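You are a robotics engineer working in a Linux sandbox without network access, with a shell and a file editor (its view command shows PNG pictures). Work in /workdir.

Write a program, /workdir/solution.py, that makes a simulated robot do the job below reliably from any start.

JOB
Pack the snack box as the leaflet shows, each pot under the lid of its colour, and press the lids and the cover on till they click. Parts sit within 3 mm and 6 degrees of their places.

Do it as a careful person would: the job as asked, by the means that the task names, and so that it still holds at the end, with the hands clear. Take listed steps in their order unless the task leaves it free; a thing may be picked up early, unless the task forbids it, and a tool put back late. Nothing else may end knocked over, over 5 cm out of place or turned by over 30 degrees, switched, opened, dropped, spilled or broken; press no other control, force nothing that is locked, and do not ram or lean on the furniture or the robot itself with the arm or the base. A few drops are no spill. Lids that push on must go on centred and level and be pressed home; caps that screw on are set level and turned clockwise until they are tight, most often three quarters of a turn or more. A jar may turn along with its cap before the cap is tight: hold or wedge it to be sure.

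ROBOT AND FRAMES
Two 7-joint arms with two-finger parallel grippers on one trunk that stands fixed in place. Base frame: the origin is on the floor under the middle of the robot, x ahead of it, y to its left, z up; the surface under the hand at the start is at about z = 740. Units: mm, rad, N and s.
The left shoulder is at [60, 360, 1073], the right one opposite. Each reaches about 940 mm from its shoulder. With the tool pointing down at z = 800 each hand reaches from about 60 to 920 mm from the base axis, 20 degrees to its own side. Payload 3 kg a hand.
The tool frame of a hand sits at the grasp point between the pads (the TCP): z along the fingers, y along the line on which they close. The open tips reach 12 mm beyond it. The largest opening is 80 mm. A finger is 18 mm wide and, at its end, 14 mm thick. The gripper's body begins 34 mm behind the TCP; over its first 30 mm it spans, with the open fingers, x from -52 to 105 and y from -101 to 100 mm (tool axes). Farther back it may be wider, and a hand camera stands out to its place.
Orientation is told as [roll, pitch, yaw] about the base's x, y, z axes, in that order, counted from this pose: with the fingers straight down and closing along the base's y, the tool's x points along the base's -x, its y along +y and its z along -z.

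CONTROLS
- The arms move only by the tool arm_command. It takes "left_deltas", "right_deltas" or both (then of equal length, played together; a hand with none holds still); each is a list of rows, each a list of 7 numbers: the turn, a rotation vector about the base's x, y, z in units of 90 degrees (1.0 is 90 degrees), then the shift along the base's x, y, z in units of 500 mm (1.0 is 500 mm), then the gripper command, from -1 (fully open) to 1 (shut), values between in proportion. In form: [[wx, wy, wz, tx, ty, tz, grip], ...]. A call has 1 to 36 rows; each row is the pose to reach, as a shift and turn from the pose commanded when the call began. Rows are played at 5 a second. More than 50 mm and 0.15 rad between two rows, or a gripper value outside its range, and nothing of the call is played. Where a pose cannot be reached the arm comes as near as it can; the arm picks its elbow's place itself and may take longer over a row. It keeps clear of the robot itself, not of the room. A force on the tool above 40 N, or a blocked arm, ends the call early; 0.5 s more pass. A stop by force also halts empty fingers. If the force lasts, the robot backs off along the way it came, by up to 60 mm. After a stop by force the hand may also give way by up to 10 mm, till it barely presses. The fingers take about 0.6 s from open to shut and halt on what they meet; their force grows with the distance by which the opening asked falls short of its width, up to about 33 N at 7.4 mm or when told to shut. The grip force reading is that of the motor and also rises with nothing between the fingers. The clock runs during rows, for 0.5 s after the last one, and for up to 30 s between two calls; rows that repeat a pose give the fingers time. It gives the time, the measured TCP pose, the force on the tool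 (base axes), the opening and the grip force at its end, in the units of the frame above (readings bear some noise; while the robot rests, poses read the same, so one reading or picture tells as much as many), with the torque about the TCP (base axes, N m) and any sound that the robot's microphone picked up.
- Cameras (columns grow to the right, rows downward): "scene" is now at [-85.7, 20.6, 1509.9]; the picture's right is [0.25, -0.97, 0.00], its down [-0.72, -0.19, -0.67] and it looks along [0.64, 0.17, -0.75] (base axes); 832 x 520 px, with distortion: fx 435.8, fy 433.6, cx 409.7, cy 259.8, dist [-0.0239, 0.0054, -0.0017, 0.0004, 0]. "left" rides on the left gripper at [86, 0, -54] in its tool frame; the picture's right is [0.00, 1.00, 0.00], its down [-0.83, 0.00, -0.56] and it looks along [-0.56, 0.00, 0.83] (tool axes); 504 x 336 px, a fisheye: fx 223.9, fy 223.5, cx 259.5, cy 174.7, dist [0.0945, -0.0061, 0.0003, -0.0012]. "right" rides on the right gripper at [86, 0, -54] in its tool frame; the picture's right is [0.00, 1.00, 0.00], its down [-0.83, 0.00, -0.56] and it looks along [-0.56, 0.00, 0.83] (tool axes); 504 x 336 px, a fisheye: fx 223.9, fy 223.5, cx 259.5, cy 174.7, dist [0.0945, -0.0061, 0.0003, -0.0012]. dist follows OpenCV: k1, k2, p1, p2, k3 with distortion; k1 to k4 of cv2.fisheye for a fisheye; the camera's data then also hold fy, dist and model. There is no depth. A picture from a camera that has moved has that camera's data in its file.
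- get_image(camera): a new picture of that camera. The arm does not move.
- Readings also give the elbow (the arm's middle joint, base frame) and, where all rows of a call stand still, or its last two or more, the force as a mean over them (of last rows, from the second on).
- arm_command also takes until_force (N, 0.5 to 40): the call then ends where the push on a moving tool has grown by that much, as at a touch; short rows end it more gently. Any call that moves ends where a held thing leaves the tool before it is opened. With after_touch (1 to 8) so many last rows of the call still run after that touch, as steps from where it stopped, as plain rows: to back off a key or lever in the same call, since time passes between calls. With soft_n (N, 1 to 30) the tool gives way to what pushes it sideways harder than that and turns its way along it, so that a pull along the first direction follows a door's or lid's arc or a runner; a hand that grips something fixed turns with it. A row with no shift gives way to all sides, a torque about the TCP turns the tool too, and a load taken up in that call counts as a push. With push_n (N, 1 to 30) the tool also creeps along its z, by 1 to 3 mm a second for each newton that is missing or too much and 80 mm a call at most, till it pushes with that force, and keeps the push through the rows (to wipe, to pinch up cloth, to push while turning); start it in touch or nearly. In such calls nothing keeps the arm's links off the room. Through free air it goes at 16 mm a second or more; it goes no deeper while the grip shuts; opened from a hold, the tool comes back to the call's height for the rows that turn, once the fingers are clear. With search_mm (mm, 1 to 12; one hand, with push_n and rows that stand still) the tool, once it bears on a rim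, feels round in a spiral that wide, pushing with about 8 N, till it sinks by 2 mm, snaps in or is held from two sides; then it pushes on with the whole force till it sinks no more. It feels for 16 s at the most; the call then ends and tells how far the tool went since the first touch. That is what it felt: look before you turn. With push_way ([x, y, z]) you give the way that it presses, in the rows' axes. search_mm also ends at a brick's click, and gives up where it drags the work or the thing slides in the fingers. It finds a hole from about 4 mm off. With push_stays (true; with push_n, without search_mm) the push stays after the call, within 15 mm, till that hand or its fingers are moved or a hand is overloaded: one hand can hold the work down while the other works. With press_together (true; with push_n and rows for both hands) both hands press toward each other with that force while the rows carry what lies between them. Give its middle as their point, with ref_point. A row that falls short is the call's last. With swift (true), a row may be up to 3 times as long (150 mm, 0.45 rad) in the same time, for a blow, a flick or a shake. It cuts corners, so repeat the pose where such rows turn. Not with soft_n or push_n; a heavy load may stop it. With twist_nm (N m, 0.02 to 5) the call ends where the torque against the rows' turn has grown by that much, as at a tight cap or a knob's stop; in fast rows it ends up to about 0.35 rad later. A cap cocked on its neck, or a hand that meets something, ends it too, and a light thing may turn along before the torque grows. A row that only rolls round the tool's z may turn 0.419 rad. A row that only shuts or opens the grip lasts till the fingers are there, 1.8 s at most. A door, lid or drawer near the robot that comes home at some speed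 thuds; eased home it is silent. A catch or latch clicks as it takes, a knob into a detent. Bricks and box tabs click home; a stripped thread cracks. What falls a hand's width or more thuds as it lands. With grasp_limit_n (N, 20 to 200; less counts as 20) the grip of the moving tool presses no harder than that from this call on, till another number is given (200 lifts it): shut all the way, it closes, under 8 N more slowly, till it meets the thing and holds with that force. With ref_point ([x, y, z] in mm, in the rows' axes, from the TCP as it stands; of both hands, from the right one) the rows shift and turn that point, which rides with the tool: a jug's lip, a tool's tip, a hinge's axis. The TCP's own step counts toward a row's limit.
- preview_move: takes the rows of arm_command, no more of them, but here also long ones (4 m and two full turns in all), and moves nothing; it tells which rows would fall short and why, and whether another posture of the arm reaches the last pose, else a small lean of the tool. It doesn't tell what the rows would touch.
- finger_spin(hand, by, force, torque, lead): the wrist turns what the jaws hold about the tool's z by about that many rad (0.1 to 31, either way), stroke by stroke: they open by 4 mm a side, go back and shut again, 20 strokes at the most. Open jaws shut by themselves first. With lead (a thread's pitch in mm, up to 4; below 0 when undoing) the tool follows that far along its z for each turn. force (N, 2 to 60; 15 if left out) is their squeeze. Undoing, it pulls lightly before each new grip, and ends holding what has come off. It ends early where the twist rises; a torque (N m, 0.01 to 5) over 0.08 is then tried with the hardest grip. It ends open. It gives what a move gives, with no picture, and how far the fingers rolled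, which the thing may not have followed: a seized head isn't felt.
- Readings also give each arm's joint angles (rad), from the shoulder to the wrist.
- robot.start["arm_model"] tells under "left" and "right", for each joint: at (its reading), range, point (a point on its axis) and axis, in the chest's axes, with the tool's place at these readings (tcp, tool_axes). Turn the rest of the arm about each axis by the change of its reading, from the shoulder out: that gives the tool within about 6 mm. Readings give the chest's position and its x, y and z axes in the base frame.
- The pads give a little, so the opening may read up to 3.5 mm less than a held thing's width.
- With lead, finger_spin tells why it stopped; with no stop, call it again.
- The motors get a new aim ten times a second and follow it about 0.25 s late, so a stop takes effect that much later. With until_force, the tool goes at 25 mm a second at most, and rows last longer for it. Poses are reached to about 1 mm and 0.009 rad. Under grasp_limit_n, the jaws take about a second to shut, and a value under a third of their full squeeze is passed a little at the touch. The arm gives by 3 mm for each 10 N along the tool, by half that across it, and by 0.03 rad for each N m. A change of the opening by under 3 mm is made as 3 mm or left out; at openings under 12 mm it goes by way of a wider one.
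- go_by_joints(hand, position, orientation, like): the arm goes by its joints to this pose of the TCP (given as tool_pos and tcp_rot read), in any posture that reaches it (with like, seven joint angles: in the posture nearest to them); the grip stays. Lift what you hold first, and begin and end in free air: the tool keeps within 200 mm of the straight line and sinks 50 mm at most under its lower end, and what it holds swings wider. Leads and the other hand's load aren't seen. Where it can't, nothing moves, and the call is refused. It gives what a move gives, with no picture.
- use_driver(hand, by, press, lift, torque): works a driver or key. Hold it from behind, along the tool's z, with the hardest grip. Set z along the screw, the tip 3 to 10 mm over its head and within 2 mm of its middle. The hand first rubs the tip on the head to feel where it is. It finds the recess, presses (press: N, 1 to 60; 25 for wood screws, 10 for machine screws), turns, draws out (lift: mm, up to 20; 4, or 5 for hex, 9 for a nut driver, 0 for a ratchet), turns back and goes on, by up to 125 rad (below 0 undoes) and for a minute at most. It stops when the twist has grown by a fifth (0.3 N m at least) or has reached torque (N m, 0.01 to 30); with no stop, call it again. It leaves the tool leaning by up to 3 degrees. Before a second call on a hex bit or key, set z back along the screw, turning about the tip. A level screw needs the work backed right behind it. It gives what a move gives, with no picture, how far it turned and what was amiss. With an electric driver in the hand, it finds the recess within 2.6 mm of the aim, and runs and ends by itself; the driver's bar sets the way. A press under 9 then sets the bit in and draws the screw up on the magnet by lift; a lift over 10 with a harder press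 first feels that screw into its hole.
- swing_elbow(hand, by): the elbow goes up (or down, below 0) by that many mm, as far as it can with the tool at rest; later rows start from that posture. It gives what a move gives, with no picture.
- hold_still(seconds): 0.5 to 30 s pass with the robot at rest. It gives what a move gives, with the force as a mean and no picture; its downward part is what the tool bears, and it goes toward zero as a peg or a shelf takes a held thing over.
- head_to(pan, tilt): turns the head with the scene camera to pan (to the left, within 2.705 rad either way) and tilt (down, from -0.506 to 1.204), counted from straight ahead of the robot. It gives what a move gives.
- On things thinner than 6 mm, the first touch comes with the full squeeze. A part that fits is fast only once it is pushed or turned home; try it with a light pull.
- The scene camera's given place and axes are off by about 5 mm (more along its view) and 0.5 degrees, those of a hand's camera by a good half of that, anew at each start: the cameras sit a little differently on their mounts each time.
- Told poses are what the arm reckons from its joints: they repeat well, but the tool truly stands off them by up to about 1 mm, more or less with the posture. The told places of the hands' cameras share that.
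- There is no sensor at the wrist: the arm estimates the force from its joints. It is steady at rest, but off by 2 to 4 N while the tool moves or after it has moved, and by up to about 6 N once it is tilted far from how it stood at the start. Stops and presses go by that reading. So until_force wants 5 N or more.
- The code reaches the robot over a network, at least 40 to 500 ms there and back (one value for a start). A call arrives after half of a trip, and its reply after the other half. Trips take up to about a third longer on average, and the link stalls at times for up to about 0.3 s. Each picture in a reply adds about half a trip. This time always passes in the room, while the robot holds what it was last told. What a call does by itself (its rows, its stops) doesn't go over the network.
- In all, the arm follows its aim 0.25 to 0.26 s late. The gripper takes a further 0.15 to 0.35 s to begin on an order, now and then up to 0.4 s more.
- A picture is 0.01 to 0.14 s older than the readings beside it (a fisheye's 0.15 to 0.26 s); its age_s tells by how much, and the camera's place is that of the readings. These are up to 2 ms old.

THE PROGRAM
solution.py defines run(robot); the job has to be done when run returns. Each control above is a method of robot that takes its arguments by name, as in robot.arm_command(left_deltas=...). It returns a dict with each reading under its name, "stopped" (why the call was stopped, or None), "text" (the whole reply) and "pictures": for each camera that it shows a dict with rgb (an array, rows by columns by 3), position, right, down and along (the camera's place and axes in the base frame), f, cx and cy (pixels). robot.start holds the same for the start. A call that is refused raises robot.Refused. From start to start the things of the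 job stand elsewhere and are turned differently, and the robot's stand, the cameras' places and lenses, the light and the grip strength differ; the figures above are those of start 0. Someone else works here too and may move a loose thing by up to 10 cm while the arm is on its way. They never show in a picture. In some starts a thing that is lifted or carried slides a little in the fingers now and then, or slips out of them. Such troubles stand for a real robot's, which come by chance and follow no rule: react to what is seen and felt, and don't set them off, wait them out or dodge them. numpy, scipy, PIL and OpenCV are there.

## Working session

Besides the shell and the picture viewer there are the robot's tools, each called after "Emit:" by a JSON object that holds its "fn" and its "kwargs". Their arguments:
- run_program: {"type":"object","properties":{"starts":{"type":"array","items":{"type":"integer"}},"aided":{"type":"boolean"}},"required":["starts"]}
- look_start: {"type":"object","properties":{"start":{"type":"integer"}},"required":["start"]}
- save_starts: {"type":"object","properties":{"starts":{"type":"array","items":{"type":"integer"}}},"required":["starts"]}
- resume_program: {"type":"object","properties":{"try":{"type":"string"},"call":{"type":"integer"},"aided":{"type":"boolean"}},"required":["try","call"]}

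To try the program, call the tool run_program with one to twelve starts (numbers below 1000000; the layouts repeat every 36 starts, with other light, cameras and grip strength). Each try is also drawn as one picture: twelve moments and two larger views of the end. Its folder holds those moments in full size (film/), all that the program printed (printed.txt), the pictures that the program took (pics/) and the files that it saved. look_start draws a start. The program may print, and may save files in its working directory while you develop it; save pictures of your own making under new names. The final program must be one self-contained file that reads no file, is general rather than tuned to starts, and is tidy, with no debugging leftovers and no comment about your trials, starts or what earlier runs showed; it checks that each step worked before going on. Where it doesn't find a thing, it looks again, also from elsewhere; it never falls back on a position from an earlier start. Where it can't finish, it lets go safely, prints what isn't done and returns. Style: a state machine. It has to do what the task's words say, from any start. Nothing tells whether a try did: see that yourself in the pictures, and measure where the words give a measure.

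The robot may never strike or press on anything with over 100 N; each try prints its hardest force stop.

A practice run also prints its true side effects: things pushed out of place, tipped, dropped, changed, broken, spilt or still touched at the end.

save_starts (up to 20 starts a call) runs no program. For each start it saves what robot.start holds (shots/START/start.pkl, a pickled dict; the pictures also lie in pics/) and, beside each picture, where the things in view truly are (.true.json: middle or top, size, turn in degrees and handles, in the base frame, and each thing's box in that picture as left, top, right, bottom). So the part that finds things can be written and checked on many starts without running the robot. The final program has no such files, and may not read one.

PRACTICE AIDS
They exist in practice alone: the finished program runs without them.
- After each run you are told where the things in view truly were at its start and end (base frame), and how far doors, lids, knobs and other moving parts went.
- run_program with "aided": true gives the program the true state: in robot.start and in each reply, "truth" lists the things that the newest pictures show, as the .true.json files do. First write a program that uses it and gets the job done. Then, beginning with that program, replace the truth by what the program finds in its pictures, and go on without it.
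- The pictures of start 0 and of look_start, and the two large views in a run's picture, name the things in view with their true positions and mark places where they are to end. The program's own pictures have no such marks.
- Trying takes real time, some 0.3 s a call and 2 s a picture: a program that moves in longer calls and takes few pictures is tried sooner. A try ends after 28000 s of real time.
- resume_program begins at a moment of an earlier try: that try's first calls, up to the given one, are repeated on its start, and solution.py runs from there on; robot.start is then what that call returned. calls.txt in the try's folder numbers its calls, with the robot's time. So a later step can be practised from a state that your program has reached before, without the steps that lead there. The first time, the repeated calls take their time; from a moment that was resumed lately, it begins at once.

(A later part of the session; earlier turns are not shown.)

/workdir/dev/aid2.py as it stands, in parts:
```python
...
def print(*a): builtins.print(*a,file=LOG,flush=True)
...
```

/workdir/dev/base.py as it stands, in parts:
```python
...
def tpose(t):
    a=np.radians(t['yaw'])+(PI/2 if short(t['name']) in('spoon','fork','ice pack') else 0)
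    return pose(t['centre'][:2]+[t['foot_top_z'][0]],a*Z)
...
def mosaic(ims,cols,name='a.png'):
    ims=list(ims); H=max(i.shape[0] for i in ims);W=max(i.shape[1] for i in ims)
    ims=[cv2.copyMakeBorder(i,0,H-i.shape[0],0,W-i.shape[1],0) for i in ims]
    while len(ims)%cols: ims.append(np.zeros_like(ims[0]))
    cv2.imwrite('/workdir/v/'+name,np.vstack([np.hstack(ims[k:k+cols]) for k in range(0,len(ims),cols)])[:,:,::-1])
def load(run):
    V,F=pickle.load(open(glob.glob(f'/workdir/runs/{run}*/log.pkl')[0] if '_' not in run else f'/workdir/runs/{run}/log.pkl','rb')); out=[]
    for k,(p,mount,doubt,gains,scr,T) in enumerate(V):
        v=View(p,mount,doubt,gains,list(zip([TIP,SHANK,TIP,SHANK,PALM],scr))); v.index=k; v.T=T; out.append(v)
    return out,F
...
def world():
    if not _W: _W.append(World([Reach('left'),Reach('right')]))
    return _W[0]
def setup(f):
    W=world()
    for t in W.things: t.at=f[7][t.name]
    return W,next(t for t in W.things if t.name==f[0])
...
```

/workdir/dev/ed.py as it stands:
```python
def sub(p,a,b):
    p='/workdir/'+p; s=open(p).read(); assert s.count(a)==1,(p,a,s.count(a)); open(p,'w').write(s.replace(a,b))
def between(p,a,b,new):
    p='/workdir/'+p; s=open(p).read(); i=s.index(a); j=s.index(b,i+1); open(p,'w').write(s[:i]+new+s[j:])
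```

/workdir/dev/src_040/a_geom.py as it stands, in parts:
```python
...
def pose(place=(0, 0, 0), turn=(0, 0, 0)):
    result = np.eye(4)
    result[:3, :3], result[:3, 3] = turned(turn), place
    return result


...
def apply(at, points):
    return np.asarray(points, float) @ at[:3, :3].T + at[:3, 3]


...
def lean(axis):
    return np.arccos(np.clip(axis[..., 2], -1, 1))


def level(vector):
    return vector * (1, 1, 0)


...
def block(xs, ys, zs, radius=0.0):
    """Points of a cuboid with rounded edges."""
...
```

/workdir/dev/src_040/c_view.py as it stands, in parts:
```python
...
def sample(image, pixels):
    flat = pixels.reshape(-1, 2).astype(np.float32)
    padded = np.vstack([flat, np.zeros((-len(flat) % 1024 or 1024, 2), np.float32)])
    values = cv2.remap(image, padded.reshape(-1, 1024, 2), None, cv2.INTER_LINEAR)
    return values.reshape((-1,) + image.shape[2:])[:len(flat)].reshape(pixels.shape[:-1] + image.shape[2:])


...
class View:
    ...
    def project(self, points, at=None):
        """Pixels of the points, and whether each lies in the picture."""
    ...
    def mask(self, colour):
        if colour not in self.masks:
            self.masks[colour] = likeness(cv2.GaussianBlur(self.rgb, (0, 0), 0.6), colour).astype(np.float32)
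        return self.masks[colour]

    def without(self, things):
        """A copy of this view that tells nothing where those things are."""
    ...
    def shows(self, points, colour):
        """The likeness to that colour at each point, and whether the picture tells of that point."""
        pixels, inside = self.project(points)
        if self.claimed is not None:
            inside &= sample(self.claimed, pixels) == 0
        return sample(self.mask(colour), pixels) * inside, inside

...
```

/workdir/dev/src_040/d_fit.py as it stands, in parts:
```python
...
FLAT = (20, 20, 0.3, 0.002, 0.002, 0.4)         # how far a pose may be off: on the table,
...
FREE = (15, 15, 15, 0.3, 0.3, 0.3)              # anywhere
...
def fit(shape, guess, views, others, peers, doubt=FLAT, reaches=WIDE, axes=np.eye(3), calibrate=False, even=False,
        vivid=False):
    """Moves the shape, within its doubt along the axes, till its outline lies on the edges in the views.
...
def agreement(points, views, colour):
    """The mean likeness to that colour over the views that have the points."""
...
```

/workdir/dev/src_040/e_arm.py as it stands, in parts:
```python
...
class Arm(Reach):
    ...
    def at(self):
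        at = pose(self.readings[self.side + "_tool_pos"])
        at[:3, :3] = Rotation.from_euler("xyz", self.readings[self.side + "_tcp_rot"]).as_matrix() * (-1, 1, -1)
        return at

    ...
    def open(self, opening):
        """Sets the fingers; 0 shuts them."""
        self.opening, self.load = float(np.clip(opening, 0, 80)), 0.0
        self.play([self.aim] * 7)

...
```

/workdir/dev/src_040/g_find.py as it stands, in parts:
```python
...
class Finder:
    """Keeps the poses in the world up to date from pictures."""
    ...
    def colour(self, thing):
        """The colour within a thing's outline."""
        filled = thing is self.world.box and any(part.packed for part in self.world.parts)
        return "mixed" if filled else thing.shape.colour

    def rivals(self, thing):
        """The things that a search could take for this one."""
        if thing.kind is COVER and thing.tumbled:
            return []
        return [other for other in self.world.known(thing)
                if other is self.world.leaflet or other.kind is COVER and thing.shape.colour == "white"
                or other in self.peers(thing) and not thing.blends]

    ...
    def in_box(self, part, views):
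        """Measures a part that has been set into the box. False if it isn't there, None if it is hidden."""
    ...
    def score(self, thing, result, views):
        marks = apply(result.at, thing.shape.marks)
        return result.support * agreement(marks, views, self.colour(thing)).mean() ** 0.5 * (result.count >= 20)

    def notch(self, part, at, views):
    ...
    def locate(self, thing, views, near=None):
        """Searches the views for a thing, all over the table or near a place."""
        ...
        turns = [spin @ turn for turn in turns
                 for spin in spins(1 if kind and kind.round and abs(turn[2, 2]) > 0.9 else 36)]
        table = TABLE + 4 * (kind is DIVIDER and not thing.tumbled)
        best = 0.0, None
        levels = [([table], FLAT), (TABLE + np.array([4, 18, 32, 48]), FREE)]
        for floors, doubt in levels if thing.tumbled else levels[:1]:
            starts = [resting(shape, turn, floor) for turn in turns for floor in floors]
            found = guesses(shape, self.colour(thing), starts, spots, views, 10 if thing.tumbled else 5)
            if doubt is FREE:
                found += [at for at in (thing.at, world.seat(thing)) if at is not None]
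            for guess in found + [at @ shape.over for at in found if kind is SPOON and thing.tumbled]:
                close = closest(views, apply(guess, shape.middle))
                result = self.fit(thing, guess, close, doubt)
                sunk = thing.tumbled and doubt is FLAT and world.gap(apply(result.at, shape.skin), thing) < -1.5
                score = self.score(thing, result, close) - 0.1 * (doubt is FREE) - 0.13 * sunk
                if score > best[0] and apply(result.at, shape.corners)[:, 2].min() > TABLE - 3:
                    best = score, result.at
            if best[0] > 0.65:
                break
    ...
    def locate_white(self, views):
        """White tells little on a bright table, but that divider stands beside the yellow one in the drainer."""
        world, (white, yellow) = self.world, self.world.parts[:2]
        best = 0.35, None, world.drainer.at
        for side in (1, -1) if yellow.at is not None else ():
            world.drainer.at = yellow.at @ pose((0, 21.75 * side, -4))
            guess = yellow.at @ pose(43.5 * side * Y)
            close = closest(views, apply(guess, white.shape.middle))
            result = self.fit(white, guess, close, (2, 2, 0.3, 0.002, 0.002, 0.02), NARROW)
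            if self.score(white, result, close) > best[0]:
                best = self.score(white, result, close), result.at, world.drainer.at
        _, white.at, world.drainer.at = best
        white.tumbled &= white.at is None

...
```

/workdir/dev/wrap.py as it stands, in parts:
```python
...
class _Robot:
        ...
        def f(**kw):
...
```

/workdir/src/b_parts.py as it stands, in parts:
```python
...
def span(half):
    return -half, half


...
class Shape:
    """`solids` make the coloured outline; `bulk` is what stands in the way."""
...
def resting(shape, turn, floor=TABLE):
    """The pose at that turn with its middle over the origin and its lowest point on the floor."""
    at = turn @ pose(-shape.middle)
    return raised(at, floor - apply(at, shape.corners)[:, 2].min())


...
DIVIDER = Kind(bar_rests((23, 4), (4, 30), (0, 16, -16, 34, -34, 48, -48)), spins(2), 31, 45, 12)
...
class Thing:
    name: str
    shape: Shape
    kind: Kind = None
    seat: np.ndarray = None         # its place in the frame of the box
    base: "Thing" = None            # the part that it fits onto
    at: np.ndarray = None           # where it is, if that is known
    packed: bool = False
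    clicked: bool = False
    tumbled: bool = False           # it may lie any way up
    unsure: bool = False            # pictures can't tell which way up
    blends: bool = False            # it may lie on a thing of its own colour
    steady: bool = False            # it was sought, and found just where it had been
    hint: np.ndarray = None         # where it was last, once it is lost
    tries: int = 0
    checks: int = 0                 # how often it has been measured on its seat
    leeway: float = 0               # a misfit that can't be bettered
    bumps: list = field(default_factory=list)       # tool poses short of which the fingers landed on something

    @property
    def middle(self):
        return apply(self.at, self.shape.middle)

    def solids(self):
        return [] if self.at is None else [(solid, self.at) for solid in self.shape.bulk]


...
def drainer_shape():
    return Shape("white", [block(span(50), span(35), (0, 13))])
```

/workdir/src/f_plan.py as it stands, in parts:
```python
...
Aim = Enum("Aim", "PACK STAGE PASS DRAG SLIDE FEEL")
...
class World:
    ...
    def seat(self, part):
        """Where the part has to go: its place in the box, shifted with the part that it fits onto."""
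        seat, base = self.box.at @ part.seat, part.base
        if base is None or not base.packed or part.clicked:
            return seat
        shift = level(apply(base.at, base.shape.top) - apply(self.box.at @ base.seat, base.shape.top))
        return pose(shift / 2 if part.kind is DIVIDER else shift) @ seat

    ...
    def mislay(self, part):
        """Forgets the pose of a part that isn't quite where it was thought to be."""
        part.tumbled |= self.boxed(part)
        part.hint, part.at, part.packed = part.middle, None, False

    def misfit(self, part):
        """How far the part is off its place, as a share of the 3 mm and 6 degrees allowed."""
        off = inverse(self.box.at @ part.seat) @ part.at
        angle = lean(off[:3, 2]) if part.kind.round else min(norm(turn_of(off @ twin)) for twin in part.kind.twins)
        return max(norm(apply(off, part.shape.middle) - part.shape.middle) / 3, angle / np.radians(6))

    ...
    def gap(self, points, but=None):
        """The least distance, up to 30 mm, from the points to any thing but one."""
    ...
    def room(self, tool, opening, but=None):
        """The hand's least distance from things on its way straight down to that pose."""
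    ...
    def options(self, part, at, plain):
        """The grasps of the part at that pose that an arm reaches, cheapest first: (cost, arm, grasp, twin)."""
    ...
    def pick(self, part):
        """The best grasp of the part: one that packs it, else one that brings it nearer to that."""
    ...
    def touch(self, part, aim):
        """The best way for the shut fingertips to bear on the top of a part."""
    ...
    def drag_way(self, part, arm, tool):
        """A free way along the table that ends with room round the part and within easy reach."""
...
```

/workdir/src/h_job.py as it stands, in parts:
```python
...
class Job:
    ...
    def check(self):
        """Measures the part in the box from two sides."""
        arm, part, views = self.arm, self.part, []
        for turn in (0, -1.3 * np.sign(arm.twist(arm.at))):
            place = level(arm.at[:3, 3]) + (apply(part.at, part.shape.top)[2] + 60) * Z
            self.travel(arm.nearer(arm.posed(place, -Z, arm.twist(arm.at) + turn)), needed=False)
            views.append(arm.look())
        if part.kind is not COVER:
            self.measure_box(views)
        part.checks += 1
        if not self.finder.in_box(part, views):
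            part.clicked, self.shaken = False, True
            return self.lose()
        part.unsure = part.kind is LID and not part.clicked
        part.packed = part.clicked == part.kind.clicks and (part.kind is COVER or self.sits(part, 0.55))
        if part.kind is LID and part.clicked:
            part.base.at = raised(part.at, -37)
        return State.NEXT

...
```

Emit:
{"fn": "run_program", "kwargs": {"starts": [13,29,3], "aided": true}}

```text
start 13: the program ran to its end; ended at 356 s after 152 calls; force stops 0; side effects: none; picture: runs/041_start13/film.png
truly, at the start (base frame, mm): teal snack box middle [649.0, 12.0, 757.0], turned -87.0 degrees; white divider middle [779.0, 50.0, 759.0], turned -77.0 degrees; yellow divider middle [822.0, 60.0, 759.0], turned -77.0 degrees; ice pack middle [633.0, 223.0, 763.0], turned -105.0 degrees; green toddler spoon middle [901.0, 325.0, 746.0], turned -14.0 degrees; orange toddler fork middle [816.0, 300.0, 746.0], turned 179.0 degrees; red snack pot middle [516.0, 110.0, 762.0], turned 166.0 degrees; green snack pot middle [567.0, -220.0, 762.0], turned 130.0 degrees; yellow snack pot middle [515.0, -93.0, 762.0], turned 99.0 degrees; purple snack pot middle [803.0, -104.0, 762.0], turned 55.0 degrees; red pot lid middle [702.0, -231.0, 745.0], turned -159.0 degrees; green pot lid middle [417.0, -225.0, 745.0], turned -13.0 degrees; yellow pot lid middle [834.0, -344.0, 745.0], turned 162.0 degrees; purple pot lid middle [563.0, -421.0, 745.0], turned 68.0 degrees; snack box cover middle [645.0, 418.0, 776.0], turned 114.0 degrees; small drainer middle [801.0, 55.0, 746.0], turned -77.0 degrees
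truly, at the end (base frame, mm): teal snack box middle [649.0, 11.0, 757.0], turned -87.0 degrees; white divider middle [647.0, 60.0, 759.0], turned -87.0 degrees; yellow divider middle [804.0, 64.0, 750.0], turned -76.0 degrees; ice pack middle [633.0, 223.0, 763.0], turned -105.0 degrees; green toddler spoon middle [901.0, 325.0, 746.0], turned -14.0 degrees; orange toddler fork middle [816.0, 300.0, 746.0], turned 179.0 degrees; red snack pot middle [516.0, 110.0, 762.0], turned 166.0 degrees; green snack pot middle [567.0, -220.0, 762.0], turned 130.0 degrees; yellow snack pot middle [515.0, -93.0, 762.0], turned 99.0 degrees; purple snack pot middle [803.0, -104.0, 762.0], turned 55.0 degrees; red pot lid middle [702.0, -231.0, 745.0], turned -159.0 degrees; green pot lid middle [417.0, -225.0, 745.0], turned -13.0 degrees; yellow pot lid middle [834.0, -344.0, 745.0], turned 162.0 degrees; purple pot lid middle [563.0, -421.0, 745.0], turned 68.0 degrees; snack box cover middle [645.0, 418.0, 776.0], turned 114.0 degrees
Giving up: the yellow divider can't be put in its place
Not in place: yellow divider, ice pack, spoon, fork, red pot, green pot, yellow pot, purple pot, red lid, green lid, yellow lid, purple lid, cover

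start 29: the program ran to its end; ended at 725 s after 265 calls; force stops 0; side effects: none; picture: runs/041_start29/film.png
truly, at the start (base frame, mm): teal snack box middle [603.0, 48.0, 757.0], turned -90.0 degrees; white divider middle [729.0, 6.0, 759.0], turned -92.0 degrees; yellow divider middle [773.0, 5.0, 759.0], turned -92.0 degrees; ice pack middle [724.0, 244.0, 763.0], turned 4.0 degrees; green toddler spoon middle [801.0, 216.0, 746.0], turned -176.0 degrees; orange toddler fork middle [834.0, 390.0, 746.0], turned -30.0 degrees; red snack pot middle [470.0, -88.0, 762.0], turned -2.0 degrees; green snack pot middle [440.0, -379.0, 762.0], turned 172.0 degrees; yellow snack pot middle [766.0, -129.0, 762.0], turned -96.0 degrees; purple snack pot middle [755.0, -251.0, 762.0], turned -5.0 degrees; red pot lid middle [547.0, -358.0, 745.0], turned -61.0 degrees; green pot lid middle [658.0, -136.0, 745.0], turned 55.0 degrees; yellow pot lid middle [573.0, -125.0, 745.0], turned -94.0 degrees; purple pot lid middle [547.0, -243.0, 745.0], turned -78.0 degrees; snack box cover middle [619.0, 356.0, 776.0], turned 91.0 degrees; small drainer middle [751.0, 6.0, 746.0], turned -92.0 degrees
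truly, at the end (base frame, mm): teal snack box middle [601.0, 52.0, 757.0], turned -90.0 degrees; white divider middle [406.0, 238.0, 755.0], turned 135.0 degrees; yellow divider middle [773.0, 5.0, 759.0], turned -92.0 degrees; ice pack middle [724.0, 244.0, 763.0], turned 4.0 degrees; green toddler spoon middle [801.0, 216.0, 746.0], turned -176.0 degrees; orange toddler fork middle [834.0, 390.0, 746.0], turned -30.0 degrees; red snack pot middle [470.0, -88.0, 762.0], turned -2.0 degrees; green snack pot middle [440.0, -379.0, 762.0], turned 172.0 degrees; yellow snack pot middle [766.0, -129.0, 762.0], turned -96.0 degrees; purple snack pot middle [755.0, -251.0, 762.0], turned -5.0 degrees; red pot lid middle [547.0, -358.0, 745.0], turned -61.0 degrees; green pot lid middle [658.0, -136.0, 745.0], turned 55.0 degrees; yellow pot lid middle [573.0, -125.0, 745.0], turned -94.0 degrees; purple pot lid middle [547.0, -243.0, 745.0], turned -78.0 degrees; snack box cover middle [619.0, 356.0, 776.0], turned 91.0 degrees
Giving up: the white divider can't be found
Not in place: white divider, yellow divider, ice pack, spoon, fork, red pot, green pot, yellow pot, purple pot, red lid, green lid, yellow lid, purple lid, cover

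start 3: the program ran to its end; ended at 1291 s after 525 calls; force stops 0; side effects: none; picture: runs/041_start3/film.png
truly, at the start (base frame, mm): teal snack box middle [589.0, 126.0, 757.0], turned 25.0 degrees; white divider middle [798.0, 63.0, 759.0], turned -107.0 degrees; yellow divider middle [840.0, 50.0, 759.0], turned -107.0 degrees; ice pack middle [810.0, 287.0, 763.0], turned -40.0 degrees; green toddler spoon middle [798.0, 454.0, 746.0], turned 148.0 degrees; orange toddler fork middle [929.0, 386.0, 746.0], turned 143.0 degrees; red snack pot middle [491.0, -48.0, 762.0], turned 77.0 degrees; green snack pot middle [433.0, -183.0, 762.0], turned 145.0 degrees; yellow snack pot middle [559.0, -340.0, 762.0], turned 100.0 degrees; purple snack pot middle [595.0, -140.0, 762.0], turned 23.0 degrees; red pot lid middle [714.0, -163.0, 745.0], turned -179.0 degrees; green pot lid middle [719.0, -43.0, 745.0], turned -107.0 degrees; yellow pot lid middle [754.0, -310.0, 745.0], turned -152.0 degrees; purple pot lid middle [596.0, -441.0, 745.0], turned -172.0 degrees; snack box cover middle [589.0, 383.0, 776.0], turned -90.0 degrees
truly, at the end (base frame, mm): teal snack box middle [595.0, 161.0, 757.0], turned 38.0 degrees; white divider middle [557.0, 130.0, 759.0], turned -142.0 degrees; yellow divider middle [557.0, 130.0, 759.0], turned 128.0 degrees; ice pack middle [621.0, 180.0, 767.0], turned 38.0 degrees; green toddler spoon middle [646.0, 200.0, 774.0], turned 38.0 degrees; orange toddler fork middle [671.0, 221.0, 774.0], turned 38.0 degrees; red snack pot middle [512.0, 133.0, 766.0], turned 95.0 degrees; green snack pot middle [433.0, -183.0, 762.0], turned 145.0 degrees; yellow snack pot middle [559.0, -340.0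, 762.0], turned 100.0 degrees; purple snack pot middle [595.0, -140.0, 762.0], turned 23.0 degrees; red pot lid middle [714.0, -163.0, 745.0], turned -179.0 degrees; green pot lid middle [719.0, -43.0, 745.0], turned -107.0 degrees; yellow pot lid middle [754.0, -310.0, 745.0], turned -152.0 degrees; purple pot lid middle [596.0, -441.0, 745.0], turned -172.0 degrees; snack box cover middle [419.0, 373.0, 776.0], turned -119.0 degrees; small drainer middle [821.0, 56.0, 746.0], turned -111.0 degrees
```

```bash
cd /workdir && python3 dev/sum.py 041
```

```text
041_start13 
  wd: sur PAl 0 DROP rec fin PAllean15 fin PAl fin PAllean15 0 ins 0 0 0.15 
  yd: see PAllean8 -0 DROP rec fin loc+108/111 loc+112/111 see DRllean14 dra -2 fin loc+97/105 loc+99/105 fin real 261 cpu 23
041_start29 
  wd: sur PAl -0 DROP rec fin PAllean13 1 han unw ins -4 -4 BAD 3.53 PAllean12 -0 ins 26 19 17 17 13 13 13 13 13 13 13 13 13 13 13 13 13 13 13 13 13 13 13 13 13 sta 13 12 fin loc- loc- loc- loc- fin loc- loc- unw loc- loc- fin real 641 cpu 75
041_start3 
  wd: sur PAllean4 -0 DROP rec fin PAl -1 han SLIP rec fin PArlean19 0 han unw ins 25 12 7 7 ins 21 1 0 0.22 
  yd: see PArlean30 -0 DROP rec fin loc+90/90 loc+90/90 see PAl unw -0 han unw ins 18 6 2 0.26 
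  ip: PAl -0 DROP rec fin loc+90/90 loc+90/90 see PAl 0 han unw sta unw 1 fin loc+ PAl 0 ins 0 0.09 
  spo: PAl -0 DROP rec fin loc+0/0 loc+0/0 see PAl 0 ins 2 0.36 
  for: STllean41 -0 sta 0 fin loc+ PAl -0 DROP rec fin loc+0/0 loc+0/0 see STllean41 -0 sta 1 fin loc+ PAl 0 ins -0 0.36 
  rp: PAl -0 DROP rec fin loc+0/0 loc+0/0 see PAl 0 SLIP rec fin loc+0/0 loc+0/0 see PAl -0 ins 2 1.17 
  gp: real 947 cpu 45
```

```bash
cd /workdir; echo "real slips:"; for f in runs/0[0-4]*/log.txt; do awk -v r=$(basename $(dirname $f)) '/^[A-Z]/{s=$1" "$2" "$3} /held thing left/{print r, s}' $f; done | awk '{print $2,$3,$4}' | sort | uniq -c | sort -rn | head -30; echo; sed -n '/^HANDOVER/,/^PLAN/p' runs/041_start29/log.txt | cut -c1-160 | head -44; sed -n '/^STAGE/,/^FIND/p' runs/041_start29/log.txt | cut -c1-160;  grep "locate white" runs/041_start29/log.txt | cut -c1-200 | head -3
```

```text
real slips:
      4 CARRY purple pot
      4 CARRY cover left
      3 HANDOVER yellow divider
      3 CARRY red pot
      3 CARRY purple lid
      3   
      2 GRASP red pot
      2 GRASP ice pack
      2 CARRY yellow pot
      2 CARRY yellow lid
      2 CARRY green lid
      1 STAGE yellow pot
      1 STAGE ice pack
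      1 STAGE fork left
      1 RECOVER ice pack
      1 HANDOVER yellow pot
      1 HANDOVER white divider
      1 HANDOVER red pot
      1 GRASP yellow pot
      1 GRASP purple pot
      1 GRASP green pot
      1 GRASP cover left
      1 CARRY yellow divider
      1 CARRY white divider
      1 CARRY spoon left
      1 CARRY ice pack
      1 CARRY green pot

HANDOVER white divider left #76 t170
    #77 l 15 d [-131.3 -89.6 170.3] -> [480.2 0.4 960.6] F [0.4 1.2 -1.3] w 29.1 J [0.6 0.2 0.2]  
    preview {}
    #79 l 24 d [24.6 7.0 -1.1] -> [504.6 7.3 959.2] F [-0.7 0.6 1.1] w 29.1 J [0.1 0.2 0.5]  
    preview {}
    #81 r 24 d [28.6 402.0 20.5] -> [428.8 -118.2 1020.4] F [2.5 -2.4 -0.1] w 18.2 J [1.4 -0.6 -1.0]  
    #82 r 7 d [16.4 84.0 -32.0] -> [445.5 -34.5 988.6] F [2.6 -1.6 -2.0] w 18.2 J [2.0 -0.5 -1.5]  
   fit white divider v[33] s0.81 n99 moved [-0.4 -0.2 -0.6] err [-0.4 0.7 0.1] yaw -1.4 tilt 45/45 
    #84 r 3 d [1.1 7.8 -8.1] -> [446.2 -26.1 980.4] F [0.8 -3.7 -0.6] w 18.2 J [2.1 -0.5 -1.6]  
    #85 r 10 d [8.3 20.1 -20.6] -> [454.3 -6.1 959.2] F [1.0 -2.2 -0.8] w 18.2 J [2.4 -0.5 -1.8]  
    #86 r 7 d [0.0 0.0 0.0] -> [454.3 -6.1 959.2] F [1.3 -2.0 -0.6] w 4.0 J [2.4 -0.5 -1.8]  
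    #87 l 7 d [0.0 0.0 0.0] -> [504.6 7.3 959.1] F [-1.1 1.5 0.5] w 43.1 J [0.1 0.2 0.5]  
    #88 l 28 d [-89.7 450.9 44.0] -> [414.9 458.5 1003.3] F [0.1 0.6 -1.4] w 43.1 J [-0.7 -0.5 0.3]  
    #89 l 6 d [-14.9 61.8 -3.1] -> [399.9 519.6 999.7] F [0.3 1.4 0.0] w 43.1 J [-0.8 -0.5 0.4]  
    #90 r 23 d [25.6 6.2 0.4] -> [479.8 0.3 959.9] F [0.3 0.1 0.5] w 4.0 J [2.7 -0.4 -2.0]  
CARRY white divider right #90 t211
    #91 r 22 d [90.1 -360.1 50.0] -> [569.7 -360.3 1010.2] F [1.8 -1.3 -0.6] w 4.0 J [1.5 -0.3 -1.4]  
  UNWIND
    #93 r 36 d [-18.5 507.0 -195.4] -> [601.7 146.7 814.8] F [2.2 -0.4 1.1] w 4.0 J [0.6 1.1 0.3]  
    #94 r 1 d [-0.1 0.1 -0.0] -> [601.7 146.6 814.9] F [2.5 -0.5 1.4] w 4.0 J [0.6 1.1 0.3]  
INSERT white divider right #94 t228
   fit white divider v[34] s0.61 n365 moved [-0.8 0.1 -0.0] err [0.2 4.7 0.8] yaw -0.5 tilt 0/1 
   fit white divider v[34] s0.64 n362 moved [-0.7 0.3 -2.4] err [0.3 4.8 -1.6] yaw -0.5 tilt 0/1 
   fit white divider v[34] s0.96 n361 moved [-0.8 0.1 1.1] err [0.1 5.9 1.9] yaw -0.5 tilt 5/1 
   fit box v[34] s0.90 n204 moved [0.5 -0.5 0.2] err [-0.5 0.5 -0.2] yaw 0.1 tilt 0/0 
    #96 r 3 d [1.7 -2.8 -2.9] -> [603.2 144.5 811.6] F [3.1 -1.3 1.6] w 4.0 J [0.6 1.1 0.3]  
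    #97 r 31 d [-0.0 -0.1 -46.0] -> [602.8 145.7 768.8] F [1.4 -0.1 6.6] w 4.0 J [0.6 1.1 0.3]  
  LOW -4.0
    #98 r 7 d [0.0 0.0 -10.0] -> [603.1 145.8 768.7] F [1.1 -0.2 3.0] w 4.0 J [0.6 1.1 0.3] STOP row 6  the force on the tool changed b 
  LOW -4.1
    #99 r 7 d [0.0 0.0 0.0] -> [603.3 145.8 768.7] F [0.8 0.0 2.4] w 12.0 J [0.6 1.1 0.3]  
    #100 r 7 d [0.0 0.0 40.0] -> [603.4 146.0 808.7] F [1.6 -1.1 0.6] w 12.0 J [0.6 1.1 0.3]  
CHECK white divider right #100 t243
    #101 r 6 d [0.2 0.1 25.0] -> [603.6 145.6 833.9] F [2.3 -0.5 0.0] w 12.0 J [0.5 0.9 0.4]  
    #103 r 15 d [0.1 -0.3 -0.1] -> [603.7 145.8 833.3] F [1.4 -3.1 -0.2] w 12.0 J [0.4 1.0 0.6]  
   fit box v[35, 36] s0.91 n348 moved [-0.3 0.5 0.1] err [-0.9 1.0 -0.1] yaw 0.1 tilt 0/0 
   fit white divider v[35, 36] s0.53 n224 moved [1.0 -0.0 0.6] err [0.2 8.0 -11.6] yaw 0.0 tilt 1/12 
   fit white divider v[35, 36] s0.85 n239 moved [1.1 -1.5 10.7] err [0.1 9.5 -1.7] yaw -0.3 tilt 12/12 
  RESULT white divider False misfit 3.53 seen [1.5 1.1 10.7] true [7.0 0.0 -1.0] yaw 0 tilt 12
NEXT white divider right #104 t250
PLAN white divider right #104 t250
STAGE white divider left #175 t483
    #176 l 10 d [-130.0 3.0 1.0] -> [470.4 104.5 813.3] F [1.3 0.5 0.2] w 3.4 J [0.1 0.4 0.4]  
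    #177 l 26 d [-0.2 0.1 -57.9] -> [470.0 105.3 776.6] F [0.3 0.2 -1.5] w 3.4 J [0.1 0.5 0.4] STOP row 17 the force on the tool changed b 
  LOW 12.8
    #178 l 6 d [0.0 0.0 30.0] -> [469.7 104.8 806.8] F [-0.6 -0.5 0.2] w 3.4 J [0.1 0.4 0.4]  
    #179 l 12 d [-70.2 139.7 7.1] -> [399.1 244.4 813.7] F [-0.8 0.1 -0.4] w 3.4 J [-0.0 0.1 0.3]  
    #180 l 26 d [0.2 0.1 -58.0] -> [399.4 244.6 776.2] F [1.0 -0.4 -0.7] w 3.4 J [0.1 0.3 0.1] STOP row 17 the force on the tool changed b 
  LOW 12.4
    #181 l 7 d [0.0 0.0 0.0] -> [399.6 244.5 776.3] F [0.7 -0.4 -1.2] w 21.4 J [0.1 0.3 0.1]  
    #182 l 7 d [0.0 0.0 40.0] -> [399.6 244.9 816.0] F [0.9 0.8 0.4] w 21.4 J [-0.1 0.1 0.3]  
FIND white divider left #182 t505
   locate white divider True tumbled [0.38 0.40 0.35 0.36 0.36 0.38 0.38 0.36 0.18 0.17 0.41 0.41 0.40 0.42 0.85 0.91 0.85 0.89 0.55 0.52 0.27] err [-0.4 0.6 0.9] yaw 0.4 tilt 81/81 2s
   locate white divider True tumbled [0.29 0.31 0.31 0.33 0.34 0.36 0.25 0.34 0.36 0.25 0.34 0.50 0.36 0.31 0.50 0.52 0.92 0.82 0.82 0.51 0.92 0.25] err [-0.6 0.6 0.4] yaw 0.5 tilt 81/81 3s
   locate white divider False tumbled [0.00 0.00 0.00 0.00 0.00 0.00 0.00 0.00 0.00 0.00 0.00 0.00 0.00 0.00 0.00 0.00 0.00 0.00 0.00 0.00 0.00]  2s
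```

```bash
cd /workdir && sed -n '/^STAGE/,$p' runs/041_start29/log.txt | grep "locate\|^[A-Z]" | cut -c1-170; sed -n '/^RESULT\|RESULT white/,/^STAGE/p' runs/041_start29/log.txt | grep "fit\|pick\|^GRASP\|^INSERT" | cut -c1-130 | head -14; cd dev && python3 - <<'E'
exec(open('base.py').read())
V,F=load('041_start29'); print(len(V))
k=[f for f in F if f[0]=='white divider' and f[6]]
print(sorted({tuple(f[1]) for f in k})[:12])
mosaic([np.clip(V[i].rgb,0,255).astype(np.uint8) for i in (34,39,45,46,47,48)],3)
E
```

```text
STAGE white divider left #175 t483
FIND white divider left #182 t505
   locate yellow divider False  []  0s
   locate white divider False tumbled [0.00 0.00 0.00 0.00 0.00 0.00 0.00 0.00 0.00 0.00 0.00 0.00 0.00 0.00 0.00 0.00 0.00 0.00 0.00 0.00 0.00]  2s
   locate yellow divider True  [0.78 0.78 0.78 0.82 0.77] err [1.8 0.2 0.0] yaw 0.5 tilt 0/0 0s
   locate white divider False tumbled [0.34 0.36 0.30 0.29 0.43 0.27 0.37 0.33 0.31 0.37 0.36 0.32 0.37 0.42 0.35 0.32 0.42 0.30 0.34 0.40 0.00]  9s
   locate yellow divider True  [0.86 0.84 0.86 0.84 0.59] err [1.2 0.3 0.0] yaw 0.5 tilt 0/0 1s
   locate white divider False tumbled [0.36 0.36 0.30 0.37 0.34 0.30 0.30 0.34 0.29 0.27 0.36 0.32 0.34 0.36 0.00 0.41 0.39 0.00 0.30 0.33 0.00]  14s
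FIND white divider left #222 t594
   locate yellow divider False  []  0s
   locate white divider False tumbled [0.00 0.00 0.00 0.00 0.00 0.00 0.00 0.00 0.00 0.00 0.00 0.00 0.00 0.00 0.00 0.00 0.00 0.00 0.00 0.00 0.00]  2s
   locate yellow divider True  [0.79 0.77 0.81 0.78 0.79] err [1.7 0.2 0.0] yaw 0.5 tilt 0/0 0s
   locate white divider False tumbled [0.01 0.00 0.04 0.09 0.03 0.14 0.11 0.07 0.13 0.04 0.29 0.42 0.09 0.12 0.14 0.16 0.07 0.19 0.07 0.27 0.00]  9s
   locate yellow divider True  [0.85 0.84 0.86 0.84 0.60] err [1.1 0.3 0.0] yaw 0.5 tilt 0/0 1s
   locate white divider False tumbled [0.05 0.04 0.10 0.08 0.05 0.06 0.01 0.08 0.18 0.05 0.14 0.19 0.24 0.24 0.03 0.18 0.18 0.13 0.11 0.08 0.00]  17s
FINISH white divider left #264 t704
  RESULT white divider False misfit 3.53 seen [1.5 1.1 10.7] true [7.0 0.0 -1.0] yaw 0 tilt 12
  pick PACK left c1 lean12 slack210 open26 [-0.0 0.0 26.5]
   fit white divider v[37] s0.94 n115 moved [0.4 0.0 0.0] err [0.5 9.6 -1.7] yaw 0.0 tilt 12/12 
GRASP white divider left #108 t263
   fit white divider v[38] s0.81 n118 moved [0.1 -0.0 -0.0] err [0.5 9.5 -1.7] yaw -0.0 tilt 12/12 
INSERT white divider left #115 t276
   fit white divider v[39] s0.39 n270 moved [0.3 0.3 -0.1] err [-0.0 10.3 0.8] yaw -0.2 tilt 0/1 
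   fit white divider v[39] s0.57 n261 moved [0.3 -0.3 2.7] err [-0.1 9.7 3.6] yaw -0.2 tilt 0/1 
   fit white divider v[39] s0.51 n268 moved [0.3 -0.8 0.8] err [-0.0 9.8 1.7] yaw -0.2 tilt 2/1 
   fit box v[39] s0.92 n159 moved [0.9 -0.1 0.1] err [-0.0 0.9 0.0] yaw 0.5 tilt 0/0 
   fit white divider v[40] s0.31 n256 moved [-0.0 -0.6 0.2] err [-0.3 10.0 0.8] yaw 0.7 tilt 0/11 
   fit white divider v[40] s0.33 n264 moved [0.0 -0.4 -0.1] err [-0.2 10.7 0.6] yaw 0.7 tilt 1/11 
   fit white divider v[40] s0.36 n267 moved [0.1 -0.7 -1.4] err [-0.2 10.7 -0.7] yaw 0.6 tilt 3/11 
   fit box v[40] s0.95 n154 moved [0.0 -0.1 -0.2] err [0.0 0.7 -0.2] yaw 0.5 tilt 0/0 
82
[(25, 26, 27), (26, 27, 25), (27, 25, 26), (28, 29, 30), (28, 30, 29), (29, 28, 30), (29, 30, 28), (30, 28, 29), (30, 29, 28), (44, 46), (45,), (49, 53, 44, 50)]
```

View /workdir/v/a.png

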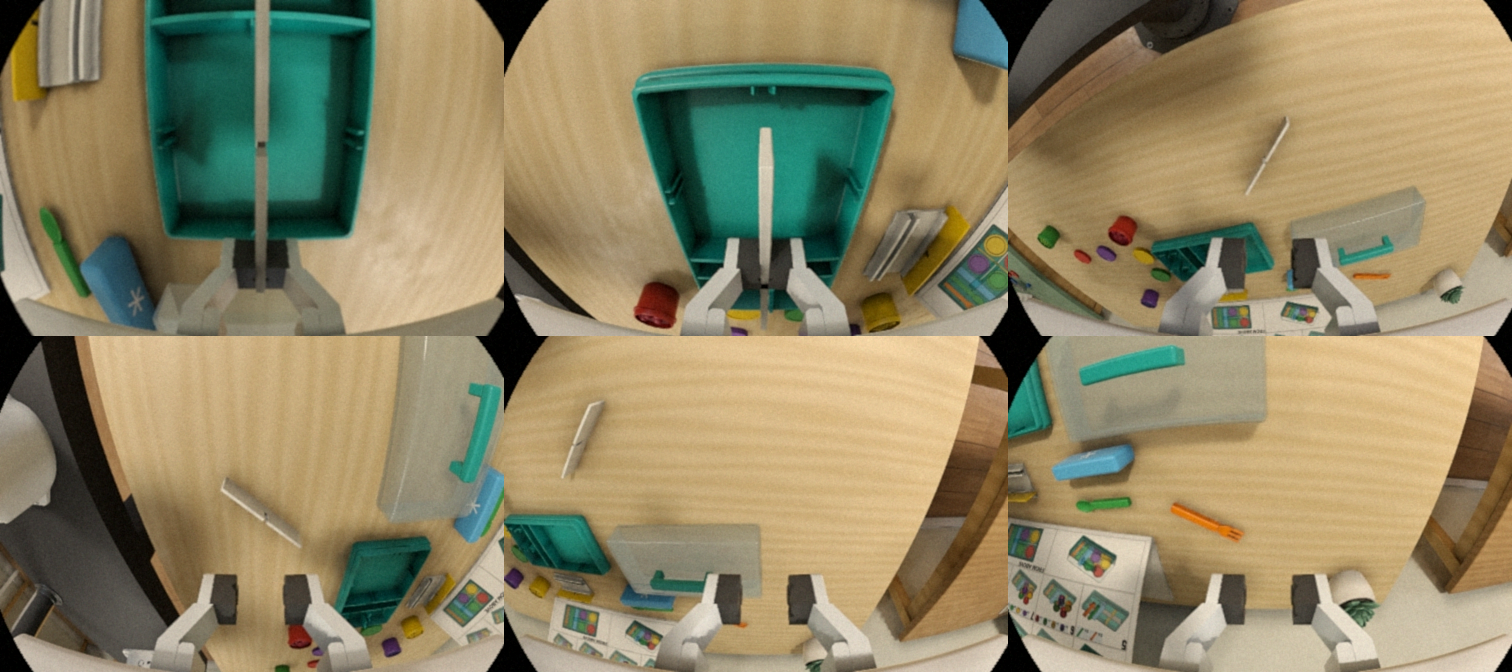

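```bash
cd /workdir/dev && cat > t45.py <<'E'
exec(open('base.py').read())
V,F=load('041_start29')
f=[f for f in F if f[0]=='white divider' and f[6] and f[1]==[44,46]][0]
W,t=setup(f); Fi=Finder(W)
true=tpose(V[46].T['white divider']); print(true[:3,3])
ims=[]
for i in (44,45,46,47):
    v=V[i]; px,ins=v.project(apply(true,t.shape.marks)); c=sample(v.rgb,px); tot=c.sum(-1)+15
    a=(c[:,0]-c[:,1])/tot; b=(c[:,0]+c[:,1]-2*c[:,2])/tot/3**.5
    print(i,ins.sum(),'a %.3f b'%np.median(a),np.percentile(b,[10,50,90]).round(3),'like %.2f'%sample(v.mask('white'),px).mean(), 'claimed',v.without(Fi.rivals(t)).shows(apply(true,t.shape.marks),'white')[1].sum())
    ims.append(np.dstack([v.mask('white')*255,v.without(Fi.rivals(t)).claimed*90,v.mask('wood')*120]).astype(np.uint8))
mosaic(ims,2)
for vs in ([44,45,46],[45,46,47]):
    views=[V[i] for i in vs]
    r=Fi.fit(t,pose((2,-2,0))@true,views,FLAT); print(r.support,r.count,Fi.score(t,r,views),(r.at-true)[:3,3])
E
python3 t45.py
```

```text
[406. 238. 740.]
44 28 a 0.061 b [0.081 0.135 0.153] like 0.18 claimed 28
45 28 a 0.054 b [0.068 0.122 0.166] like 0.32 claimed 28
46 28 a 0.041 b [0.066 0.1   0.112] like 0.51 claimed 28
47 28 a 0.041 b [0.067 0.101 0.112] like 0.51 claimed 28
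0.5764705882335986 340 0.3253136706907557 [-0.90061126  1.05415504  0.08637655]
0.7204968944077004 322 0.46592829697166427 [-0.6389346   0.39647643  0.05315911]
```

View /workdir/v/a.png

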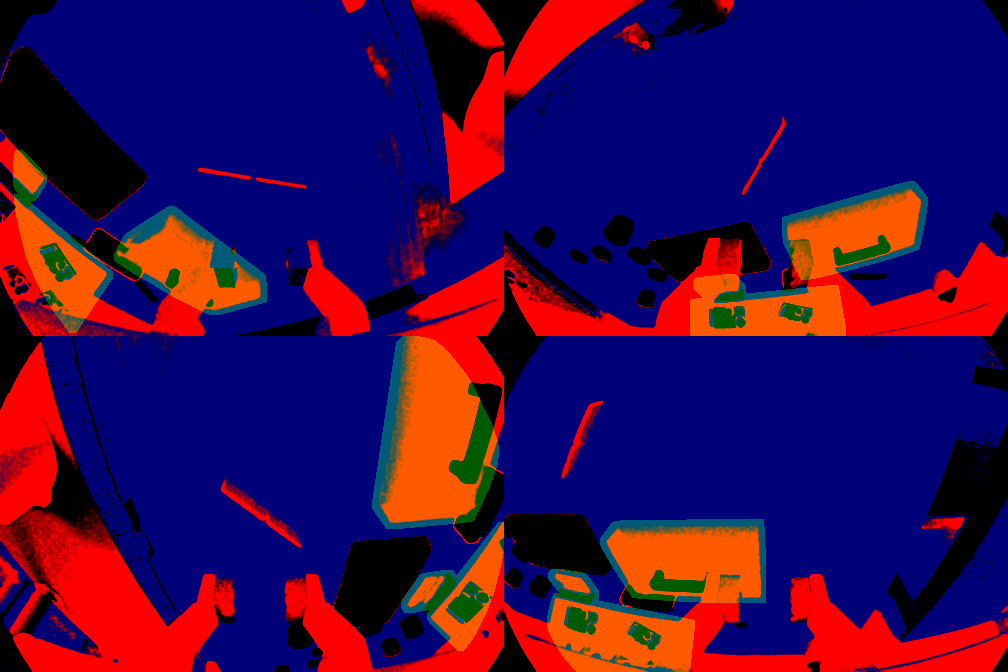

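```bash
cd /workdir/dev && cat > t46.py <<'E'
exec(open('base.py').read())
V,F=load('041_start13')
f=[f for f in F if f[0]=='yellow divider' and f[6] and f[4]>0.8][-1]
W,t=setup(f); t.at=f[3]; t.tumbled=True; W.parts[0].packed=True
print(t.middle,np.degrees(lean(t.at[:3,2])),W.drainer.at[:3,3],W.leaflet.at[:3,3],W.gap(apply(t.at,t.shape.skin),t))
print(W.pick(t), W.touch(t,Aim.DRAG))
n=0
for cost,arm,grasp,twin in W.options(t,t.at,False):
    g=grasp.twin(twin); tool=t.at@g.tool
    print('%.1f'%cost,arm.side,g.held[:3,3].round(),[round(W.room(tool,o),1) for o in g.openings[::3]]); n+=1
    if n>7: break
mosaic([np.clip(V[i].rgb,0,255).astype(np.uint8) for i in f[1][:3]],3)
E
python3 t46.py
```

```text
[802.40831569  62.17649111 750.09930477] 99.79789428298926 [799.35151016  52.86887139 740.07246391] [890.64387471 -73.76057953 740.40717783] -6.408776963946821
None None
3.8 left [ -0. -11.  15.] [np.float64(-5.4), np.float64(-6.0)]
3.8 left [  0. -11.  15.] [np.float64(-5.4), np.float64(-6.0)]
4.2 left [  1. -13.  15.] [np.float64(-6.2), np.float64(-6.5)]
4.2 left [  1. -13.  15.] [np.float64(-6.2), np.float64(-6.5)]
4.7 left [-15. -13.  15.] [np.float64(-6.3), np.float64(-6.5)]
5.2 left [  2. -14.  15.] [np.float64(-6.2), np.float64(-6.4)]
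5.2 left [  2. -14.  15.] [np.float64(-6.2), np.float64(-6.4)]
5.2 left [-15. -13.  15.] [np.float64(-6.3), np.float64(-6.5)]
```

View /workdir/v/a.png

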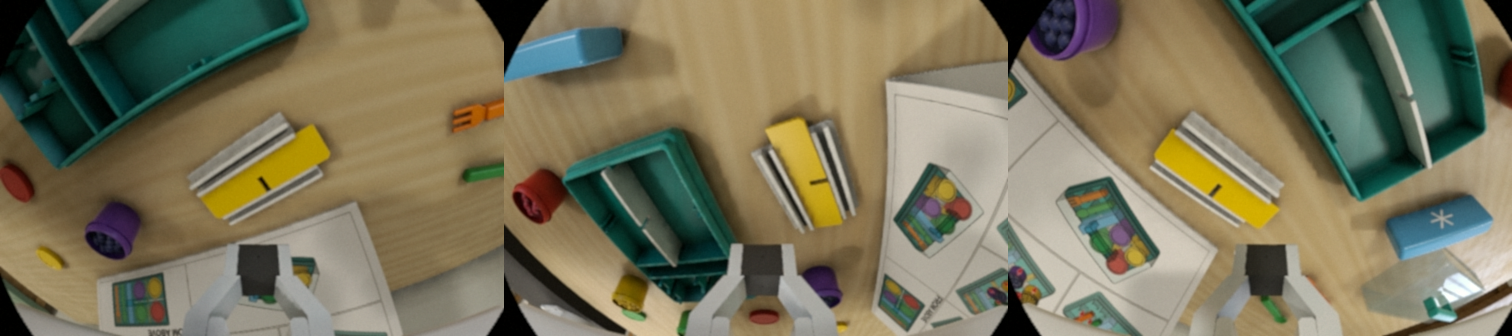

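```bash
cd /workdir && python3 - <<'E'
exec(open('/workdir/dev/ed.py').read())
B,F,G,H='src/b_parts.py','src/f_plan.py','src/g_find.py','src/h_job.py'
sub(B,"""    return Shape("white", [block(span(50), span(35), (0, 13))])
""","""    ribs = [block(span(50), sorted((16 * side, 28 * side)), (0, 13)) for side in (-1, 1)]
    return Shape("white", [block(span(50), span(35), (0, 13))], ribs + [block(span(50), span(35), (0, 4))])
""")
sub(B,"""    hint: np.ndarray = None         # where it was last, once it is lost
""","""    hint: np.ndarray = None         # where it was last, once it is lost
    last: np.ndarray = None         # and how it lay then
""")
sub(F,"part.hint, part.at, part.packed = part.middle, None, False","part.hint, part.last, part.at, part.packed = part.middle, part.at, None, False")
sub(G,"""        marks = apply(result.at, thing.shape.marks)
        return result.support * agreement(marks, views, self.colour(thing)).mean() ** 0.5 * (result.count >= 20)
""","""        marks = [apply(result.at, thing.shape.marks)]
        if thing.tumbled and thing.shape.colour == "white":     # all but its top takes on the tint of the table
            marks.append(level(marks[0]) + apply(result.at, thing.shape.corners)[:, 2].max() * Z)
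        like = agreement(np.array(marks), views, self.colour(thing)).mean(1).max()
        return result.support * like ** 0.5 * (result.count >= 20)
""")
sub(G,"""            if doubt is FREE:
                found += [at for at in (thing.at, world.seat(thing)) if at is not None]
""","""            if thing.tumbled:
                likely = (thing.at, thing.last, world.seat(thing)) if doubt is FREE else (thing.at, thing.last)
                found += [at if doubt is FREE else pose(level(apply(at, shape.middle))) @ resting(shape, turn_only(at))
                          for at in likely if at is not None]
""")
sub(G,"        best = 0.35, None, world.drainer.at\n","        best = 0.5 if white.tumbled else 0.35, None, world.drainer.at\n")
sub(H,"""        if not self.finder.in_box(part, views):
            part.clicked""","""        if not self.finder.in_box(part, views) or part.kind is DIVIDER and self.world.misfit(part) > 2:
            part.clicked""")
E
sed -n 1,94p src/a_geom.py | grep -n "^def \|^import\|^from"
```

```text
7:import copy
8:import itertools
9:from contextlib import suppress
10:from dataclasses import dataclass, field, replace
11:from enum import Enum
13:import cv2
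14:import numpy as np
15:from scipy.spatial import ConvexHull
16:from scipy.spatial.transform import Rotation
25:def norm(v):
29:def dot(a, b):
33:def unit(v):
37:def wrap(angle):
41:def turned(vector):
45:def turn_of(matrix):
49:def pose(place=(0, 0, 0), turn=(0, 0, 0)):
55:def frame(place, y, z):
61:def inverse(at):
67:def apply(at, points):
71:def raised(at, height):
75:def nudged(at, shift, turn, pivot):
80:def lean(axis):
84:def level(vector):
88:def heading(vector):
92:def bearing(angle):
```

```bash
cd /workdir && python3 - <<'E'
exec(open('/workdir/dev/ed.py').read())
G='src/g_find.py'
s=open(G).read()
a=s.index("            if thing.tumbled:\n                likely"); b=s.index("            for guess in found +")
s=s[:a]+"""            if doubt is FREE:
                found += [at for at in (thing.at, thing.last, world.seat(thing)) if at is not None]
"""+s[b:]
open(G,'w').write(s)
E
cd dev && cat > t47.py <<'E'
exec(open('base.py').read())
def err(t,T): return 'none' if t.at is None else ((t.middle-T['centre']).round(1),round(np.degrees(lean(t.at[:3,2]))),T['tilt'])
V,F=load('041_start29')
f=[f for f in F if f[0]=='white divider' and f[6] and f[1]==[44,46]][0]
W,t=setup(f); Fi=Finder(W); true=tpose(V[46].T['white divider'])
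s0=Fi.score; S=[]
Fi.score=lambda *a:(S.append(round(s0(*a),2)),S[-1])[1]
for last in (pose((3,-3,0))@true,pose((-6,6,0))@true,None):
    for vs in ([44,45,46],range(44,55)):
        t.at=None;t.tumbled=True;t.last=last; S.clear()
        Fi.locate(t,[V[i] for i in vs],true[:3,3] if len(vs)==3 else None); print(last is None,len(vs),err(t,V[46].T['white divider']),sorted(S)[-4:])
V,F=load('041_start13')
f=[f for f in F if f[0]=='yellow divider' and f[6] and f[4]>0.8][-1]
W,t=setup(f); t.at=f[3]; t.tumbled=True; W.parts[0].packed=True
pk=W.pick(t); print(pk and (pk.aim,pk.cost))
if pk and pk.aim is Aim.DRAG: print(W.drag_way(t,pk.arm,t.at@pk.grasp.tool),t.at[:3,0])
E
python3 t47.py
```

```text
False 3 none [np.float64(0.0), np.float64(0.0), np.float64(0.0), np.float64(0.42)]
False 11 none [np.float64(0.42), np.float64(0.42), np.float64(0.43), np.float64(0.52)]
False 3 none [np.float64(0.0), np.float64(0.0), np.float64(0.0), np.float64(0.42)]
False 11 none [np.float64(0.42), np.float64(0.42), np.float64(0.43), np.float64(0.52)]
True 3 none [np.float64(0.0), np.float64(0.0), np.float64(0.0), np.float64(0.0)]
True 11 none [np.float64(0.4), np.float64(0.42), np.float64(0.42), np.float64(0.43)]
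(<Aim.DRAG: 4>, np.float64(4.5816525860364266))
[-34.09343248 135.78526379   0.        ] [-0.24352338  0.9698902   0.00306021]
```

```bash
cd /workdir && for f in runs/0[234]*/log.txt; do n=$(grep -c "^STAGE white" $f); [ $n -gt 0 ] && echo $f $n drops $(grep -c "DROP" $f) $(sed -n '/^STAGE white/,/^PLAN/p' $f | grep "locate white" | awk '{print $4}' | tr '\n' ' '); done; ls runs/0[234]*/log.txt | wc -l
```

```text
runs/041_start29/log.txt 1 drops 1 False False False False False False
72
```

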